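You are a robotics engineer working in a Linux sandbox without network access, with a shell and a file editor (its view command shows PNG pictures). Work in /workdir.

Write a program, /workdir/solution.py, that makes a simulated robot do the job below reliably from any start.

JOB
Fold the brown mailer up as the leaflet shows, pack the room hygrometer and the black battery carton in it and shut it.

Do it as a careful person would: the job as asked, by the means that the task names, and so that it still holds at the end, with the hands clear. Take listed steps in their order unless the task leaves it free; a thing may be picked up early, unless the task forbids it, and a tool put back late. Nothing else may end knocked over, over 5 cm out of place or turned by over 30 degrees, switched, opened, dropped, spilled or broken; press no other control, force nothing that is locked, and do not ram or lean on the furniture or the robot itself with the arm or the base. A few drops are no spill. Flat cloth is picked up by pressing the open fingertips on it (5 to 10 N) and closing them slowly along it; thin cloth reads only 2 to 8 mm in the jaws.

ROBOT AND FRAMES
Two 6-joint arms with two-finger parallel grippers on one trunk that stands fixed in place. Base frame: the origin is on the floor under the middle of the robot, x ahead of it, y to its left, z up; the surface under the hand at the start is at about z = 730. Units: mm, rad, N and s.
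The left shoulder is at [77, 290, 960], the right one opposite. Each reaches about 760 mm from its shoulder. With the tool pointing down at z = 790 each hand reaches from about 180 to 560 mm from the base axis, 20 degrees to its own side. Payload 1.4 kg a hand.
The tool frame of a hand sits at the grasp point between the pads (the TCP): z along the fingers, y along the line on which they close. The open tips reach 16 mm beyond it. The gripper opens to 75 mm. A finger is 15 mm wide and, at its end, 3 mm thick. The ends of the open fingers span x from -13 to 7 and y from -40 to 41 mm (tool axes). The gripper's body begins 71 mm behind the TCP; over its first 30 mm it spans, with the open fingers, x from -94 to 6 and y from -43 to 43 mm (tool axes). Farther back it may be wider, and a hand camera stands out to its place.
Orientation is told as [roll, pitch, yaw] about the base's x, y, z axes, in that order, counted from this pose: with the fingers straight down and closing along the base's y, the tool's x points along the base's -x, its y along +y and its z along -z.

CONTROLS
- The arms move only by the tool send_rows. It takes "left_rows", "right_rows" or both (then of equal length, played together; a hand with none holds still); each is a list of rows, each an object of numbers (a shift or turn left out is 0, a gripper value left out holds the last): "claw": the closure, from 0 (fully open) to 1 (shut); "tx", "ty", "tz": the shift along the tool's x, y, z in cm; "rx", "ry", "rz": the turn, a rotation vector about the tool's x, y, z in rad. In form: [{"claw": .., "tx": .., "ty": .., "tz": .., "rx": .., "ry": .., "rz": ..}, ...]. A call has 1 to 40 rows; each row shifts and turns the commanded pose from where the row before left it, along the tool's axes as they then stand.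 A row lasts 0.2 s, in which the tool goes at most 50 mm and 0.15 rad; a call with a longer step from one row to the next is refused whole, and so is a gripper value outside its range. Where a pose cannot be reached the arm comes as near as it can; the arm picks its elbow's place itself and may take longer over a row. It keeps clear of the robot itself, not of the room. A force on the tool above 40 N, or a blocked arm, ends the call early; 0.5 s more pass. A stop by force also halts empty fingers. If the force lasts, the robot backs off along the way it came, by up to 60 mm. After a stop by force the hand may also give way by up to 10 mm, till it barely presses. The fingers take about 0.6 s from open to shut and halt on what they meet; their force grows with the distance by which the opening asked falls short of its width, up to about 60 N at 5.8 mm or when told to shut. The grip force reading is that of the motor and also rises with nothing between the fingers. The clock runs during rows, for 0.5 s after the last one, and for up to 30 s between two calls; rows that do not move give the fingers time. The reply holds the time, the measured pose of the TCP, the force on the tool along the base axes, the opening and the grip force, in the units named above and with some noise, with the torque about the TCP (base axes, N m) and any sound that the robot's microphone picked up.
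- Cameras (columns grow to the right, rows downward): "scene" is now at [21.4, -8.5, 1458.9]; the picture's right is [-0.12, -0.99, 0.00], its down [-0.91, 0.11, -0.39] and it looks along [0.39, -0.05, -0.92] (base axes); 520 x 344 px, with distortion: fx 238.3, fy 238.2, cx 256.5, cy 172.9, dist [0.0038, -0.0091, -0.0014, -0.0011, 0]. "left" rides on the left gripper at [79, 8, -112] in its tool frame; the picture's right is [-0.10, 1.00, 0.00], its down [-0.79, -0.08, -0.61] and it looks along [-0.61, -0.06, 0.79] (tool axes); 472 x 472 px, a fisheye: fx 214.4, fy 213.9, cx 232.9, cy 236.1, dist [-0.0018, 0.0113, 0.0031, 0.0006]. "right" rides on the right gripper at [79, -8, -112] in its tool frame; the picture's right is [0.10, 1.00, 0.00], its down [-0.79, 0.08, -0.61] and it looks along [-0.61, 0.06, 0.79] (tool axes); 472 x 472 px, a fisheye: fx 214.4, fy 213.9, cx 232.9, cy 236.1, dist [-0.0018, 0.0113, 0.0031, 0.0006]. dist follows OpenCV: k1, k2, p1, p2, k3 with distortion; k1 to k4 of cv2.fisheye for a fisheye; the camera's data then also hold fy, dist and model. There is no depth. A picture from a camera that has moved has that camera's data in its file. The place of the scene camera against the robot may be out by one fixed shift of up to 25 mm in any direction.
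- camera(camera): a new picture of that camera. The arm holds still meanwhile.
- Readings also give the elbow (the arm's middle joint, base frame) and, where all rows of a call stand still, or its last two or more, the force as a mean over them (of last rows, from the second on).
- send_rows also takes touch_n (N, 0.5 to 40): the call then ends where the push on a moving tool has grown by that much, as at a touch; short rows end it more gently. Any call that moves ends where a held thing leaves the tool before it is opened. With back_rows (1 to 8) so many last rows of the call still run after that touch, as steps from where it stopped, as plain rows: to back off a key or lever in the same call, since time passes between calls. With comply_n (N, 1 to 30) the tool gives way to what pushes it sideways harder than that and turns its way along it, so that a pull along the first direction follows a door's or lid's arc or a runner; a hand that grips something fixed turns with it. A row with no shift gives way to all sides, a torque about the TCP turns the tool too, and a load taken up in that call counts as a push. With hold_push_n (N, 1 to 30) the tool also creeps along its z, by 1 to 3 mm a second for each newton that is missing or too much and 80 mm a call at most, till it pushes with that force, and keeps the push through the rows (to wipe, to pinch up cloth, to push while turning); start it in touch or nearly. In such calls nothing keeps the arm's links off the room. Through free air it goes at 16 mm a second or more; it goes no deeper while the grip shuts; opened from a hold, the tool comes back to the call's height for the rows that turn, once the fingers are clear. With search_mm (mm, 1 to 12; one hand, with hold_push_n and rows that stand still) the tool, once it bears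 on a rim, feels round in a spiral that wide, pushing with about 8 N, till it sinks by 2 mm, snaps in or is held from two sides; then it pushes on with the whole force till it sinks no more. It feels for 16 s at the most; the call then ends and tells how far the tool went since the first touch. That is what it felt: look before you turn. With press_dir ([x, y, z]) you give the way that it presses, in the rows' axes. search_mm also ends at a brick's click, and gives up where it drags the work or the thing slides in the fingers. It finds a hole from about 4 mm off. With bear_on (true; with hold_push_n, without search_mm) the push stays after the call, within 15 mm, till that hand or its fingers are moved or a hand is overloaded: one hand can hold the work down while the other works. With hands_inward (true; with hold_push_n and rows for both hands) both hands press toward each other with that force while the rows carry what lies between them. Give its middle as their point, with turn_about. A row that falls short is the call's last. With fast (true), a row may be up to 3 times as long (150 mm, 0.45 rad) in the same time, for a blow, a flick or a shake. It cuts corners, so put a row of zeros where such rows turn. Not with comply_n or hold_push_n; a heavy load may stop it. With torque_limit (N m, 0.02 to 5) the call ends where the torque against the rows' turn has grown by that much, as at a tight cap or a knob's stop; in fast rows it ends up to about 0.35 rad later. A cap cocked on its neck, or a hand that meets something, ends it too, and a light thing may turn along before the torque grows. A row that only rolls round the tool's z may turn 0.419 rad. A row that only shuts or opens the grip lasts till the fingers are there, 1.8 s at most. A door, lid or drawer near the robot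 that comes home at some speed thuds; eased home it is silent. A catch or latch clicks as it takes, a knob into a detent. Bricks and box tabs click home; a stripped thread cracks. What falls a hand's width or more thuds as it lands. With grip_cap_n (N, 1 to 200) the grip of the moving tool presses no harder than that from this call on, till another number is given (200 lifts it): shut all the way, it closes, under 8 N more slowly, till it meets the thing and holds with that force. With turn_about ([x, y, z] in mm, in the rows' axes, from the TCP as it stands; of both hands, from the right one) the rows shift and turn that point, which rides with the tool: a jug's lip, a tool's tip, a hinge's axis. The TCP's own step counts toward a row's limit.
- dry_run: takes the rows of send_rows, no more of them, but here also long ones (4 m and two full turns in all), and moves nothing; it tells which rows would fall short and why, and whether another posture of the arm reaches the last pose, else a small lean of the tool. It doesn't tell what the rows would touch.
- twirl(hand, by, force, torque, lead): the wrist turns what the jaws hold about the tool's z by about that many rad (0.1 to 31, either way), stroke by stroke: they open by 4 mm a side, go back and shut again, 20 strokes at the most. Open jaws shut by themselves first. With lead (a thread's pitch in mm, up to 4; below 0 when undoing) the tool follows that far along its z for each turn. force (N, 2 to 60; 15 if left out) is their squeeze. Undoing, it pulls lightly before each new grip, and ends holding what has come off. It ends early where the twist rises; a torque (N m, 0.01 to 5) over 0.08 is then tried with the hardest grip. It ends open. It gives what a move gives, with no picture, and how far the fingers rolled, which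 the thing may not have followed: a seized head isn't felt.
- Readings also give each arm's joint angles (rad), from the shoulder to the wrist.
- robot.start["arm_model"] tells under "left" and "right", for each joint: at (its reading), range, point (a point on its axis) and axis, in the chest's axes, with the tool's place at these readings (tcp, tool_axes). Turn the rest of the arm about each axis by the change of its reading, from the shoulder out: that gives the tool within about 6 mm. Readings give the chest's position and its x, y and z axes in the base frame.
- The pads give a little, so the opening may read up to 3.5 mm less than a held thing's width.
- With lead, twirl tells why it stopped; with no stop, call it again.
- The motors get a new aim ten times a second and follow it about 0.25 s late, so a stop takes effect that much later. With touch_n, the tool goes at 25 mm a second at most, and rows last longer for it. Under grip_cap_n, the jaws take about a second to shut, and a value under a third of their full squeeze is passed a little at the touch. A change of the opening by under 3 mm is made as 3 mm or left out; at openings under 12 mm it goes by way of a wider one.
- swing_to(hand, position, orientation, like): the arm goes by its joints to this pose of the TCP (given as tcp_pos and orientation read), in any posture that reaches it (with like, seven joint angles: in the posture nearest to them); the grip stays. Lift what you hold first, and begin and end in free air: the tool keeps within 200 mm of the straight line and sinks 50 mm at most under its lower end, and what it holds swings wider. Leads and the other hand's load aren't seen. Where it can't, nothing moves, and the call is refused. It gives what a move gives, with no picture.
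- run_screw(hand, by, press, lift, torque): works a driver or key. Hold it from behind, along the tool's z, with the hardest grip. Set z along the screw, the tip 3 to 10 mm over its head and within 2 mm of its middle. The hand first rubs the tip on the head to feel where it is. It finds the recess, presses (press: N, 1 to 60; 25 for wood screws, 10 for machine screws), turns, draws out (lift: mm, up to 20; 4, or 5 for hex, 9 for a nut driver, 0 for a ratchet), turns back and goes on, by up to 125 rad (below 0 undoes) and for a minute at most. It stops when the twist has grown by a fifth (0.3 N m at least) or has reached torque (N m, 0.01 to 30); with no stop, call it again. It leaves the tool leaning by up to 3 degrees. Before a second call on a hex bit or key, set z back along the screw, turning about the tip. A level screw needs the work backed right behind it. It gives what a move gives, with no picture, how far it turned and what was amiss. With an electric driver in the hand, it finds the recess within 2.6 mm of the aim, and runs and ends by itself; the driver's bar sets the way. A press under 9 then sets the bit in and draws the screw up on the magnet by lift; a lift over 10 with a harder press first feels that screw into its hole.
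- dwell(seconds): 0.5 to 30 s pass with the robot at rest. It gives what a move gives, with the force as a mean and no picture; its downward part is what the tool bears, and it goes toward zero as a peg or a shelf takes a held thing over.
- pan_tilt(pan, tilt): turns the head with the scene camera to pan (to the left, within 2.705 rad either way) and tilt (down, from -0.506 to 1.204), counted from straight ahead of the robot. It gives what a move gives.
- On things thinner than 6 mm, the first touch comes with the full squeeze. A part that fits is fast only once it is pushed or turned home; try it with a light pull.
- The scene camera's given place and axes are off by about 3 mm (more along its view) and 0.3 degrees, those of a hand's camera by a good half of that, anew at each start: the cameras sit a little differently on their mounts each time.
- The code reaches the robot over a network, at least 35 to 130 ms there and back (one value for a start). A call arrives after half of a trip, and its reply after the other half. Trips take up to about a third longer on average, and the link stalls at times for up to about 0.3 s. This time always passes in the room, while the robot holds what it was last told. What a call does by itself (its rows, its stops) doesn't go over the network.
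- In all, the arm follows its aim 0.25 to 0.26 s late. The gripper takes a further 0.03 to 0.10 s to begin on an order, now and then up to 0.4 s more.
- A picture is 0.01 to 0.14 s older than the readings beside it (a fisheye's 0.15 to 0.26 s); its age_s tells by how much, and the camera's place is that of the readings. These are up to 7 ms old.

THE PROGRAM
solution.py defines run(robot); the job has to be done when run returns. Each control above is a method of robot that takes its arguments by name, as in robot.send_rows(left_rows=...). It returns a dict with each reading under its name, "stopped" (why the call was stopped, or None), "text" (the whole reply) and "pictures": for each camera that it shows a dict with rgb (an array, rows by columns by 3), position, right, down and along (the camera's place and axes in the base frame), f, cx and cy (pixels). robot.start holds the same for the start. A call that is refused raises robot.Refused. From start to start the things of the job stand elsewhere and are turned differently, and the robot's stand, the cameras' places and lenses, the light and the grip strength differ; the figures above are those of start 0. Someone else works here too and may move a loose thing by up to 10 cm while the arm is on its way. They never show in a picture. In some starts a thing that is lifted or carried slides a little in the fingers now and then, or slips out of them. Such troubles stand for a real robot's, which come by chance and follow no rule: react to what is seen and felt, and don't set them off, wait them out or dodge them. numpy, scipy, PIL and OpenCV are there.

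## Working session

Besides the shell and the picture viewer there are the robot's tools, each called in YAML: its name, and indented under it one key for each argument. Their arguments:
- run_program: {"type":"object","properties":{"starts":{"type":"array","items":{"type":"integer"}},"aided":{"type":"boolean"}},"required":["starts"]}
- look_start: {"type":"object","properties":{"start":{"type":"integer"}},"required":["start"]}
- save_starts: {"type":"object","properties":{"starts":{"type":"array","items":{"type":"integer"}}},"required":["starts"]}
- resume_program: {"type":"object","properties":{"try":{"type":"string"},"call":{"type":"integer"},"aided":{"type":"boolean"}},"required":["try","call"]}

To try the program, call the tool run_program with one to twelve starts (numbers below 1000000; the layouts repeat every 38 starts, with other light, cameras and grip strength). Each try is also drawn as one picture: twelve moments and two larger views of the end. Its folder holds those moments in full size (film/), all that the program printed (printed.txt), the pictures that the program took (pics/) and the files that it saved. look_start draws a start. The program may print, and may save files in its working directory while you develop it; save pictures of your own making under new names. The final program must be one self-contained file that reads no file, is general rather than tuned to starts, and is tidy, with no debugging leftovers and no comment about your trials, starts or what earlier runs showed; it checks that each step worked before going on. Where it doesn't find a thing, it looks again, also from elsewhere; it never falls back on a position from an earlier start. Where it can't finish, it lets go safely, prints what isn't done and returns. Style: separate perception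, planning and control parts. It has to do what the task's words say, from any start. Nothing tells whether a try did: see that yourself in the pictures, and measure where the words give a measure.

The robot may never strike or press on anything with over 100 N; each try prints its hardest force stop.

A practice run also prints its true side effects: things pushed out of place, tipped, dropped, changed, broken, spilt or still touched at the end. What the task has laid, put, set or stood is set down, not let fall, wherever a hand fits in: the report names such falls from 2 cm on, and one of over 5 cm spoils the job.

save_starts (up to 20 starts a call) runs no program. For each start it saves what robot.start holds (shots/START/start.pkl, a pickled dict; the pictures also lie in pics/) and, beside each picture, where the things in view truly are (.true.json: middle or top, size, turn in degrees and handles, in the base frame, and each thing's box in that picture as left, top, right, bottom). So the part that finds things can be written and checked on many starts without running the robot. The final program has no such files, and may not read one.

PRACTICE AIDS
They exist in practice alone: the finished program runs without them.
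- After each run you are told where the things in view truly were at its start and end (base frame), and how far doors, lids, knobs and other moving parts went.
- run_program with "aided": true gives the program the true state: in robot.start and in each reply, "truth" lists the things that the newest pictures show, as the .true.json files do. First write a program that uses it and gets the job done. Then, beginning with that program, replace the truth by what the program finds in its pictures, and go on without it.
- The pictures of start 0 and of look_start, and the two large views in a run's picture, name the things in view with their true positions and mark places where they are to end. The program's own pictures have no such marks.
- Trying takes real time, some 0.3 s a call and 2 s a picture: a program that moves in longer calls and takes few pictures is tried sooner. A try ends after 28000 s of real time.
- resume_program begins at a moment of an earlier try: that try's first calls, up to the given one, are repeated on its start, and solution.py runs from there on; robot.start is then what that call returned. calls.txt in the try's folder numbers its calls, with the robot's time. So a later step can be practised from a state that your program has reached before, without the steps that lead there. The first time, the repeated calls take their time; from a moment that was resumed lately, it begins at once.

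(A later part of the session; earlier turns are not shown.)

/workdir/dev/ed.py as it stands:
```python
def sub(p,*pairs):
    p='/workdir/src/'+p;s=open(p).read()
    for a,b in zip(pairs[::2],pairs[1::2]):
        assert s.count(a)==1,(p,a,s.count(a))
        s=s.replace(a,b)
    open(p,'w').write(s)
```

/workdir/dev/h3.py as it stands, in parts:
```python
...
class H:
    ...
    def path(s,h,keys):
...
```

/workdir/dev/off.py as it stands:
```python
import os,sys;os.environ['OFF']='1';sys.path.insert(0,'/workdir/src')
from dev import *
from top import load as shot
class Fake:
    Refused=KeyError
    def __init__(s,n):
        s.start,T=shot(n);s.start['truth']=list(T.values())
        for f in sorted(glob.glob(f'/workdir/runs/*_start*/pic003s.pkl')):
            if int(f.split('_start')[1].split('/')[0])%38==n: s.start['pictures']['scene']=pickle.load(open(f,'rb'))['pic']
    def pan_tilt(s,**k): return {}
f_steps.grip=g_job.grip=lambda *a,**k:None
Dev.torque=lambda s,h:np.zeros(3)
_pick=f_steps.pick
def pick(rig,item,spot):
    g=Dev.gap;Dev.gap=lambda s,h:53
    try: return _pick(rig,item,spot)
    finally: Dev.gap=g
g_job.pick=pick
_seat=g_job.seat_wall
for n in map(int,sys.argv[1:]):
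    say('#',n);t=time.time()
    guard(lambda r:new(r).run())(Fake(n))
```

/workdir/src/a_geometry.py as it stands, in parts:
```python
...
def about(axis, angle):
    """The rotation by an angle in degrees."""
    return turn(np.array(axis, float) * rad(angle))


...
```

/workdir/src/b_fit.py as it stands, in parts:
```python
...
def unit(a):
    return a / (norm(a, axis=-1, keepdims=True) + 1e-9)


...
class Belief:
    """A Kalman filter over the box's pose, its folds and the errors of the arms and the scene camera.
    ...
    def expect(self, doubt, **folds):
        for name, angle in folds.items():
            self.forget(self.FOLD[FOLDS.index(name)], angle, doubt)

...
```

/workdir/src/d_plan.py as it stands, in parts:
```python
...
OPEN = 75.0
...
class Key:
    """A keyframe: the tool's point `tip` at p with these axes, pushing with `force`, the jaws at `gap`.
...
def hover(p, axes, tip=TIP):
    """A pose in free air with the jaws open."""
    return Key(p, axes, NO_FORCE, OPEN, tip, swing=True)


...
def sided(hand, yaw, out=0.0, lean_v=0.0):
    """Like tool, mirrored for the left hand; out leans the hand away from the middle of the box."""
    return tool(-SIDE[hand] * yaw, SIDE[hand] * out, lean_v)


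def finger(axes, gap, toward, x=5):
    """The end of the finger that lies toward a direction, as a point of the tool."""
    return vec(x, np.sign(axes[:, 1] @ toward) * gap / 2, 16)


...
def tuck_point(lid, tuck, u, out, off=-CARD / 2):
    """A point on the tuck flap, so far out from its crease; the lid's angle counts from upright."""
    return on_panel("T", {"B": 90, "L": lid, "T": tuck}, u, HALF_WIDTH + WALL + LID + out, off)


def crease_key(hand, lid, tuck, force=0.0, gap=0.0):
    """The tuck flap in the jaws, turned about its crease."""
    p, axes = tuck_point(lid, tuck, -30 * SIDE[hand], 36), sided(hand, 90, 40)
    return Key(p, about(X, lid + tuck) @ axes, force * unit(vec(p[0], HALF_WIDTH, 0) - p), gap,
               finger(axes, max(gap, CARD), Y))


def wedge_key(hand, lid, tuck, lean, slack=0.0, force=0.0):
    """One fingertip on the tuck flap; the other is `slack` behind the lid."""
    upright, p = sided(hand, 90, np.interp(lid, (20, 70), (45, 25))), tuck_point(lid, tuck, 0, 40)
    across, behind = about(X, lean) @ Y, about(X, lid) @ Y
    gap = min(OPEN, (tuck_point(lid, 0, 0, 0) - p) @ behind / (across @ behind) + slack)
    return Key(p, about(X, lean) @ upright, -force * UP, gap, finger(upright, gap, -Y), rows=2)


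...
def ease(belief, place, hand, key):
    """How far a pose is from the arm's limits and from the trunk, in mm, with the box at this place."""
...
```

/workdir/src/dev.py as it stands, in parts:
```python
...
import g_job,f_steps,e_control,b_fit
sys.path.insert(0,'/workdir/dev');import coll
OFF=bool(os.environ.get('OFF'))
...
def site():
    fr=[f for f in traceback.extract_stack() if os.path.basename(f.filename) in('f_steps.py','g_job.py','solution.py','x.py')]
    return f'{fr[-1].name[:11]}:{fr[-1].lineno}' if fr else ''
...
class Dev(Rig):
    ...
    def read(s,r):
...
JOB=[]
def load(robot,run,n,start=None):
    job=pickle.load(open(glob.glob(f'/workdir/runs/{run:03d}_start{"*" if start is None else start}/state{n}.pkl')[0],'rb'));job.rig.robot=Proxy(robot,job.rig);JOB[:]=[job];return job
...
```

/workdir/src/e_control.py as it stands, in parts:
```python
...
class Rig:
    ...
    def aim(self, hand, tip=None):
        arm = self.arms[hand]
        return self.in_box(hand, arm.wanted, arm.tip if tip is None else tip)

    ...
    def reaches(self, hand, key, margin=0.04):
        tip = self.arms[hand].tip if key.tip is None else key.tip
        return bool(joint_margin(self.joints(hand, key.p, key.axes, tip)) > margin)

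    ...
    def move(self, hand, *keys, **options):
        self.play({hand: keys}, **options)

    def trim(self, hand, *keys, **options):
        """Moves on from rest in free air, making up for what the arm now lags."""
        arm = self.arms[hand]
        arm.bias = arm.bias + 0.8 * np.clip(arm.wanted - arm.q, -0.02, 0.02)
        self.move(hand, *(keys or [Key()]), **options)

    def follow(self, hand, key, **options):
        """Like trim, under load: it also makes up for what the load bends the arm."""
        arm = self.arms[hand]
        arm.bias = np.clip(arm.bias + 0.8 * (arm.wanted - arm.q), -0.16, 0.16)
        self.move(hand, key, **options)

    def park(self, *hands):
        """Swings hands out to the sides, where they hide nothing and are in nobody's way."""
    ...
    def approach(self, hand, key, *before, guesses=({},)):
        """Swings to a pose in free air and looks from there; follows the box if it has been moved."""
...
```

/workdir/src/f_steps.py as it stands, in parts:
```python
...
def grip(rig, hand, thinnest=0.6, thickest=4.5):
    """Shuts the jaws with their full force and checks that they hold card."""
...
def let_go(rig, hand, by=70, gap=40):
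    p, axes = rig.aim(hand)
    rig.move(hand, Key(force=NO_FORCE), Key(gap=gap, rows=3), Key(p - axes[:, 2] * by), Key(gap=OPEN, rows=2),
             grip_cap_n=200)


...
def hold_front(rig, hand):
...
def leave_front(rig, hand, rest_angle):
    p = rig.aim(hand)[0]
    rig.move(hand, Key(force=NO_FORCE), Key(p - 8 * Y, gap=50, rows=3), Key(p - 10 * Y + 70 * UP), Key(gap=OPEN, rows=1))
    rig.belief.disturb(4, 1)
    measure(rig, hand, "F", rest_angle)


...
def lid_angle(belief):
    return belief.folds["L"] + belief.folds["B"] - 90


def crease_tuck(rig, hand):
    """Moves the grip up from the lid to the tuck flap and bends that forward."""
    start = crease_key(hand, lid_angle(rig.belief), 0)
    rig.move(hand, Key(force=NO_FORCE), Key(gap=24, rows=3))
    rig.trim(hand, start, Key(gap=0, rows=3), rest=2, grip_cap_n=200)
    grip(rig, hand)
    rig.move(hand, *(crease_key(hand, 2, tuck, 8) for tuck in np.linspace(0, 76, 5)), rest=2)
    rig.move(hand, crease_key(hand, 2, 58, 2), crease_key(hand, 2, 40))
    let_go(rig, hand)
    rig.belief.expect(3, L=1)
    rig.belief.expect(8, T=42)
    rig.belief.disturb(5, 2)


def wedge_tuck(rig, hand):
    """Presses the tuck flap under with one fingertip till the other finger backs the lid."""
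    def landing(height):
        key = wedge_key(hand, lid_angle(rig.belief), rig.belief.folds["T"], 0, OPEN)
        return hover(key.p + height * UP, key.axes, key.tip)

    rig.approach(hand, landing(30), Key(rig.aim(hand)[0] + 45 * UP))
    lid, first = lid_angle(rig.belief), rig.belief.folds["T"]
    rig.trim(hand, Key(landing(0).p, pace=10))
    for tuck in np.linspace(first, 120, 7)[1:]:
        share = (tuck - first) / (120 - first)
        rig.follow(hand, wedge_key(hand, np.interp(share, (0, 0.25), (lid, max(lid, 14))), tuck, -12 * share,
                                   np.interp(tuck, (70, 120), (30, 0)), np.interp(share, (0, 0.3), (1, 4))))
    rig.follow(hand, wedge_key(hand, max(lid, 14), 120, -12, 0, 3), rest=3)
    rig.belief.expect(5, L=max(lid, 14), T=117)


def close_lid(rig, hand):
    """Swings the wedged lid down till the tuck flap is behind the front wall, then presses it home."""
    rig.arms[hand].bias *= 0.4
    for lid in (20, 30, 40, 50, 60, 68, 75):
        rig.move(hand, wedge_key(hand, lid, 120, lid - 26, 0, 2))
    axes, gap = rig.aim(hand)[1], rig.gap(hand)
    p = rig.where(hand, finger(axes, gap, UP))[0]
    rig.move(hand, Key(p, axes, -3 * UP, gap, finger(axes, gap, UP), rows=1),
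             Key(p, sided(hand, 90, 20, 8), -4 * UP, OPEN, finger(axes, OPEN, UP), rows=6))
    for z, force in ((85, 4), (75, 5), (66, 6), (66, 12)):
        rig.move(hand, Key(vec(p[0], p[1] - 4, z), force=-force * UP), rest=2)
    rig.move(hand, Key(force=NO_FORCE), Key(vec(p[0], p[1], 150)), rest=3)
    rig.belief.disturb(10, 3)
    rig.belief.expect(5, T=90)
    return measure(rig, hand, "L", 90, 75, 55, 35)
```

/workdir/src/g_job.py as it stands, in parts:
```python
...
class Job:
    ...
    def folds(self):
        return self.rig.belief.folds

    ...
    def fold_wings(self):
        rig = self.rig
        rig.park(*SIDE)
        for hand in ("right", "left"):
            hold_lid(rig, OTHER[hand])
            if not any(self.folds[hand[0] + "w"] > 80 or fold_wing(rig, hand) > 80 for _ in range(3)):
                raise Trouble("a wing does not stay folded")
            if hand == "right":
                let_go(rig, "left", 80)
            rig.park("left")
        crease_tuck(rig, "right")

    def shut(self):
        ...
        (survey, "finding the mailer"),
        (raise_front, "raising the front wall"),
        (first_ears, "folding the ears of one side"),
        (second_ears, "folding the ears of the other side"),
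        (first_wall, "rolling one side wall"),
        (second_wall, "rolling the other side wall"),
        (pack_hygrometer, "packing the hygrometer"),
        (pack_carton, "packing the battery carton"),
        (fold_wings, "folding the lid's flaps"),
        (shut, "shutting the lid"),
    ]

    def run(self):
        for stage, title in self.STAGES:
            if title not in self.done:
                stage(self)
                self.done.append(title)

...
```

```bash
cd /workdir; python3 - <<'E'
import sys;sys.path.insert(0,'/workdir/dev')
from ed import sub
s=open('src/f_steps.py').read()
i,j=s.index('def crease_tuck'),s.index('def close_lid')
s=s[:i]+'''def crease_tuck(rig, hand):
    """Takes the tuck flap by its faces and bends it forward, while the other hand holds the box."""
    def key(tuck, gap=0.0):
        return crease_key(hand, lid_angle(rig.belief), tuck, gap)

    first = rig.belief.folds["T"]
    start = key(first, OPEN)
    rig.approach(hand, hover(start.p - 45 * start.axes[:, 2], start.axes, start.tip))
    rig.trim(hand, key(first, 40), key(first, 20), key(first, 10), key(first), rest=3, grip_cap_n=200)
    grip(rig, hand)
    keys = [crease_key(hand, -2, tuck) for tuck in range(int(first) + 6, 96, 6)]
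    keys = [key for key in keys if rig.reaches(hand, key)]
    rig.move(hand, *keys, rest=3)
    rig.move(hand, crease_key(hand, 0, 60), crease_key(hand, 0, 42))
    let_go(rig, hand)
    rig.belief.expect(3, L=1)
    rig.belief.expect(8, T=42)


def wedge_tuck(rig, hand):
    """Presses the tuck flap under with one fingertip till the other finger backs the lid."""
    def landing(height):
        key = wedge_key(hand, lid_angle(rig.belief), rig.belief.folds["T"], 0, OPEN)
        return hover(key.p + height * UP, key.axes, key.tip)

    rig.approach(hand, landing(30), Key(rig.aim(hand)[0] + 45 * UP))
    lid, first = lid_angle(rig.belief), rig.belief.folds["T"]
    rig.trim(hand, Key(landing(0).p, pace=10))
    for share in (0.1, 0.2, 0.35, 0.5, 0.65, 0.8, 0.9, 1):
        tuck = first + share * (120 - first)
        rig.follow(hand, wedge_key(hand, np.interp(share, (0, 0.2), (lid, max(lid, 18))), tuck, -8 * share,
                                   np.interp(tuck, (70, 120), (30, 0)), np.interp(share, (0, 0.3), (0, 3))))
    rig.follow(hand, wedge_key(hand, max(lid, 18), 120, -8, 0, 3), rest=3)
    rig.belief.expect(5, L=max(lid, 18), T=117)


'''+s[j:]
open('src/f_steps.py','w').write(s)
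sub('d_plan.py','''def crease_key(hand, lid, tuck, force=0.0, gap=0.0):
    """The tuck flap in the jaws, turned about its crease."""
    p, axes = tuck_point(lid, tuck, -30 * SIDE[hand], 36), sided(hand, 90, 40)
    return Key(p, about(X, lid + tuck) @ axes, force * unit(vec(p[0], HALF_WIDTH, 0) - p), gap,
               finger(axes, max(gap, CARD), Y))
''','''def crease_key(hand, lid, tuck, gap=0.0):
    """The tuck flap in the jaws, turned about its crease."""
    p = tuck_point(lid, tuck, -60 * SIDE[hand], 30, 0)
    return Key(p, about(X, lid + tuck) @ sided(hand, 90, 48), gap=gap, tip=vec(5, 0, 16))
''')
sub('g_job.py','''            if hand == "right":
                let_go(rig, "left", 80)
            rig.park("left")
        crease_tuck(rig, "right")
''','''            let_go(rig, OTHER[hand], 80)
            rig.park("left")

    def fold_tuck(self):
        hold_front(self.rig, "left")
        crease_tuck(self.rig, "right")
        leave_front(self.rig, "left", 89.5)
        self.rig.park("left")
''','''        (fold_wings, "folding the lid's flaps"),
''','''        (fold_wings, "folding the lid's wings"),
        (fold_tuck, "folding the tuck flap"),
''')
sub('dev.py',"def load(robot,run,n,start=None):","def done_until(job,name): job.done=[t for _,t in Job.STAGES[:[f.__name__ for f,_ in Job.STAGES].index(name)]]\ndef load(robot,run,n,start=None):")
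E
V=1 PC=8 CL=25 python3 dev/off.py 33 2>&1 | cut -c1-200 | sed -n '/fold_tuck/,$p'; python3 - <<'E'
import sys;sys.path.insert(0,'/workdir/src')
from g_job import *
b=Belief()
for x,y in ((350,0),(380,0),(380,60),(400,60),(380,-40)):
  for out in (40,48,56,64):
    r=[]
    for t in range(0,130,10):
        k=crease_key('right',-2,t);k.axes=about(X,t-2)@sided('right',90,out);r.append(int(ease(b,vec(x,y,-90),'right',k)))
    print(x,y,out,r)
E
```

```text
== fold_tuck 350,80,-90
hold_front:127 PANEL 5 fin lw -72,-67,95
==   crease_tuck 350,80,-90
crease_tuck:401 clear 57,57,10 60,41,198
fold_tuck:140 clear 75,133,10 -400,-80,240
== shut 350,80,-90
wedge_tuck:419 PANEL 8 body T 0,-13,183
wedge_tuck:419 PANEL 3 body T 0,-12,175
wedge_tuck:419 PANEL -1 body T 0,-8,167
wedge_tuck:419 PANEL 0 body T 0,-5,163
wedge_tuck:419 PANEL 1 body T 0,-1,159
wedge_tuck:421 PANEL 1 body T 0,-1,159
==   close_lid 350,80,-90
close_lid:429 clear 9,317,86 0,-50,59
close_lid:432 clear 7,271,64 0,-23,90
END 213 lt=0 lo=0 li=0 rfe=-0 lbe=0 ro=0 F=0 rt=0 lfe=-0 ri=0 rbe=0 lw=0
350 0 40 [83, 122, 163, 191, 152, 117, 85, 58, 39, -54, -130, -179, -209]
350 0 48 [101, 140, 179, 177, 140, 106, 76, 51, 27, -60, -131, -178, -205]
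350 0 56 [120, 135, 147, 161, 130, 99, 71, 50, 18, -61, -126, -169, -196]
350 0 64 [95, 105, 115, 126, 123, 96, 71, 53, 12, -56, -113, -154, -181]
380 0 40 [58, 99, 140, 182, 172, 135, 102, 76, 47, -37, -107, -156, -187]
380 0 48 [75, 115, 155, 187, 160, 125, 95, 71, 37, -41, -107, -153, -182]
380 0 56 [93, 130, 144, 156, 152, 120, 92, 70, 31, -40, -100, -144, -172]
380 0 64 [93, 102, 112, 122, 131, 118, 94, 75, 27, -35, -88, -129, -157]
380 60 40 [42, 80, 119, 159, 197, 162, 132, 108, 63, -9, -72, -119, -151]
380 60 48 [64, 101, 138, 176, 182, 149, 121, 100, 51, -15, -73, -117, -147]
380 60 56 [86, 121, 156, 180, 170, 140, 115, 96, 42, -18, -70, -111, -139]
380 60 64 [107, 120, 134, 148, 160, 135, 113, 90, 35, -17, -62, -99, -125]
400 60 40 [26, 65, 104, 144, 184, 175, 144, 120, 69, 0, -61, -108, -140]
400 60 48 [47, 84, 123, 161, 196, 162, 134, 112, 58, -6, -62, -105, -135]
400 60 56 [68, 104, 140, 176, 185, 154, 128, 109, 50, -8, -58, -98, -126]
400 60 64 [91, 118, 131, 144, 156, 150, 127, 97, 44, -6, -50, -86, -112]
380 -40 40 [65, 106, 149, 174, 160, 121, 87, 59, 39, -55, -131, -181, -209]
380 -40 48 [79, 119, 161, 167, 152, 115, 83, 56, 32, -56, -128, -175, -204]
380 -40 56 [92, 123, 131, 139, 147, 113, 83, 59, 28, -52, -118, -164, -193]
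380 -40 64 [86, 92, 98, 104, 111, 114, 87, 67, 28, -43, -103, -148, -178]
```

```bash
cd /workdir && wc -l src/*.py && cat src/a_geometry.py
```

```text
  168 src/a_geometry.py
  397 src/b_fit.py
  135 src/c_find.py
  277 src/d_plan.py
  159 src/dev.py
  243 src/e_control.py
  439 src/f_steps.py
  170 src/g_job.py
 1988 total
"""Folds the brown mailer, packs the hygrometer and the battery carton in it and shuts it.

Lengths are in mm and fold angles in degrees. The box frame lies on the table under the middle of
the mailer's bottom: u to the right, v toward the lid, z up.
"""
import re

import cv2
import numpy as np
from scipy.ndimage import gaussian_filter1d, maximum_filter1d
from scipy.spatial.transform import Rotation

# ============================================================================================
# Geometry: rotations, the arms, the mailer
# ============================================================================================

rad, deg, norm = np.radians, np.degrees, np.linalg.norm


def vec(*values):
    return np.array(values, float)


def turn(rotvec):
    return cv2.Rodrigues(np.array(rotvec, float))[0]


def rotvec_of(matrix):
    return Rotation.from_matrix(matrix).as_rotvec()


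def about(axis, angle):
    """The rotation by an angle in degrees."""
    return turn(np.array(axis, float) * rad(angle))


def wrapped(angle, period=360):
    return (angle + period / 2) % period - period / 2


X, Y, UP = np.eye(3)
TABLE_Z = 730.0
SIDE = {"left": 1.0, "right": -1.0}
OTHER = {"left": "right", "right": "left"}
TOOL_DOWN = np.diag([-1.0, 1.0, -1.0])
TOOL_IN_WRIST = np.array([[0, 0, 1.0], [0, 1, 0], [-1, 0, 0]])
JOINT_LOW = vec(-2.583, -1.536, 0.42, -1.536, 0.035, -2.059)
JOINT_HIGH = vec(3.019, 2.059, 3.054, 1.536, 3.107, 2.059)
UPPER_ARM, FOREARM, FOREARM_KINK = 264.0, np.hypot(244.9, 60), np.arctan2(60, 244.9)


def shoulder(hand):
    return vec(60, 300 * SIDE[hand], 960)


def chain(hand, q):
    """TCP, tool axes, and a point and the axis of each joint."""
    s = SIDE[hand]
    r1 = turn(-s * q[0] * UP)
    r2 = r1 @ turn(q[1] * Y)
    r3 = r2 @ turn((q[2] - np.pi / 2) * Y)
    r4 = r3 @ turn(q[3] * Y)
    r5 = r4 @ turn(s * (q[4] - np.pi / 2) * UP)
    r6 = r5 @ turn(-s * q[5] * X)
    links = [shoulder(hand), 20 * r1[:, 0], UPPER_ARM * r2[:, 2], r3 @ [244.9, 0, 60], 74 * r4[:, 0], np.zeros(3)]
    points = np.cumsum(links, axis=0)
    axes = np.array([-s * UP, r1[:, 1], r1[:, 1], r1[:, 1], s * r4[:, 2], -s * r5[:, 0]])
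    return points[-1] + r6 @ [166.3, 0, -44], r6 @ TOOL_IN_WRIST, points, axes


def solve_joints(hand, p, axes):
    """The joint angles for a TCP pose, None if it is too far or too near."""
    s = SIDE[hand]
    wrist = p - 44 * axes[:, 0] - 166.3 * axes[:, 2] - shoulder(hand)
    bearing = np.arctan2(wrist[1], wrist[0])
    r1 = turn(bearing * UP)
    along, wrist = r1.T @ axes[:, 2], r1.T @ wrist
    pitch = (np.arctan2(-along[2], along[0]) + np.pi / 2) % (2 * np.pi) - np.pi / 2
    yaw = np.arcsin(np.clip(along[1], -1, 1))
    out, rise = wrist[0] - 20 - 74 * np.cos(pitch), wrist[2] + 74 * np.sin(pitch)
    span = np.hypot(out, rise)
    at_shoulder = (UPPER_ARM**2 + span**2 - FOREARM**2) / (2 * UPPER_ARM * span)
    at_elbow = (UPPER_ARM**2 + FOREARM**2 - span**2) / (2 * UPPER_ARM * FOREARM)
    if max(abs(at_shoulder), abs(at_elbow)) > 1:
        return None
    q2 = np.pi / 2 - np.arctan2(rise, out) - np.arccos(at_shoulder)
    q3 = np.pi - np.arccos(at_elbow) + FOREARM_KINK
    roll = (r1 @ turn(pitch * Y) @ turn(yaw * UP)).T @ axes @ TOOL_IN_WRIST.T
    return vec(-s * bearing, q2, q3, pitch - q2 - q3 + np.pi / 2, np.pi / 2 + s * yaw,
               -s * np.arctan2(roll[2, 1], roll[1, 1]))


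def joint_margin(q):
    """How far the joints are from their limits, in rad; 200 mm of reach left in the elbow count as 1."""
    if q is None:
        return -1.0
    stretched, span = np.sqrt(UPPER_ARM**2 + FOREARM**2 + 2 * UPPER_ARM * FOREARM * np.cos(vec(JOINT_LOW[2], q[2]) - FOREARM_KINK))
    return min((q - JOINT_LOW).min(), (JOINT_HIGH - q).min(), (stretched - span) / 200)


def read_pose(reply, hand):
    axes = Rotation.from_euler("xyz", reply[hand + "_orientation"]).as_matrix() @ TOOL_DOWN
    return vec(*reply[hand + "_tcp_pos"]), axes


def tool(yaw=0.0, lean_u=0.0, lean_v=0.0):
    """Tool axes in the box frame. At yaw 0 the camera is in front and the jaws close along u;
    the leans are the degrees by which the fingers point toward +u and +v."""
    return turn(rad(vec(lean_v, -lean_u, 0))) @ about(UP, yaw) @ np.array([[0, -1, 0], [-1, 0, 0], [0, 0, -1.0]])


CARD = 2.8
HALF_LENGTH, HALF_WIDTH, WALL, LID = 108.3, 66.5, 63.0, 129.6
EAR_U, WING_U = 104.9, 97.1


def die_line():
    """name -> (parent, outline on the flat blank). An outline runs anticlockwise and its panel
    hangs on the line from its last point to its first. F, B: front and back wall; L: lid; T: tuck
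    flap; after l or r: fe, be: ears; o, t, i: outer wall, wall top, inner wall; w: lid wing."""
    panels = {
        "base": (None, [(-108.3, -66.5), (108.3, -66.5), (108.3, 66.5), (-108.3, 66.5)]),
        "F": ("base", [(-104.9, -66.5), (-104.9, -129.6), (-11, -129.6), (0, -119), (11, -129.6),
                       (104.9, -129.6), (104.9, -66.5)]),
        "B": ("base", [(104.9, 66.5), (104.9, 129.4), (-104.9, 129.4), (-104.9, 66.5)]),
        "L": ("B", [(97.1, 129.4), (97.1, 259), (-97.1, 259), (-97.1, 129.4)]),
        "T": ("L", [(93, 259), (93, 294), (87, 309), (72, 315), (-72, 315), (-87, 309), (-93, 294), (-93, 259)]),
    }
    ear = [(104.9, 70), (165, 70), (168, 72), (168, 111), (143, 125), (104.9, 127.5)]
    right = {
        "be": ("B", ear),
        "fe": ("F", [(u, -v) for u, v in ear[::-1]]),
        "o": ("base", [(108.3, -67.8), (171.3, -67.8), (171.3, 67.8), (108.3, 67.8)]),
        "t": ("o", [(171.3, -64), (178.1, -64), (178.1, 64), (171.3, 64)]),
        "i": ("t", [(178.1, -64), (240, -62), (240, 62), (178.1, 64)]),
        "w": ("L", [(97.1, 131.5), (112, 136), (126, 146), (138, 160), (147, 177), (152, 195), (152, 233),
                    (97.1, 252)]),
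    }
    for side, sign in (("r", 1), ("l", -1)):
        for name, (parent, outline) in right.items():
            mirrored = [(sign * u, v) for u, v in outline][::sign]
            panels[side + name] = (parent if parent in panels else side + parent, mirrored)
    return panels


PANELS = die_line()
NAMES = list(PANELS)
INDEX = {name: i for i, name in enumerate(NAMES)}
FOLDS = NAMES[1:]


def panel_frames(folds):
    """Rotation and shift of each panel from the flat blank's middle plane into the box frame."""
    turns, shifts = [np.eye(3)], [UP * CARD / 2]
    for name in FOLDS:
        parent, outline = PANELS[name]
        a, b, k = vec(*outline[-1], 0), vec(*outline[0], 0), INDEX[parent]
        fold = about((b - a) / norm(b - a), folds.get(name, 0.0))
        turns.append(turns[k] @ fold)
        shifts.append(shifts[k] + turns[k] @ (a - fold @ a))
    return np.array(turns), np.array(shifts)


def on_panel(name, folds, u, v, off=0.0):
    """Where a point of the flat blank lies once folded; off is toward the inside of the box."""
    turns, shifts = panel_frames(folds)
    return turns[INDEX[name]] @ vec(u, v, off) + shifts[INDEX[name]]
```

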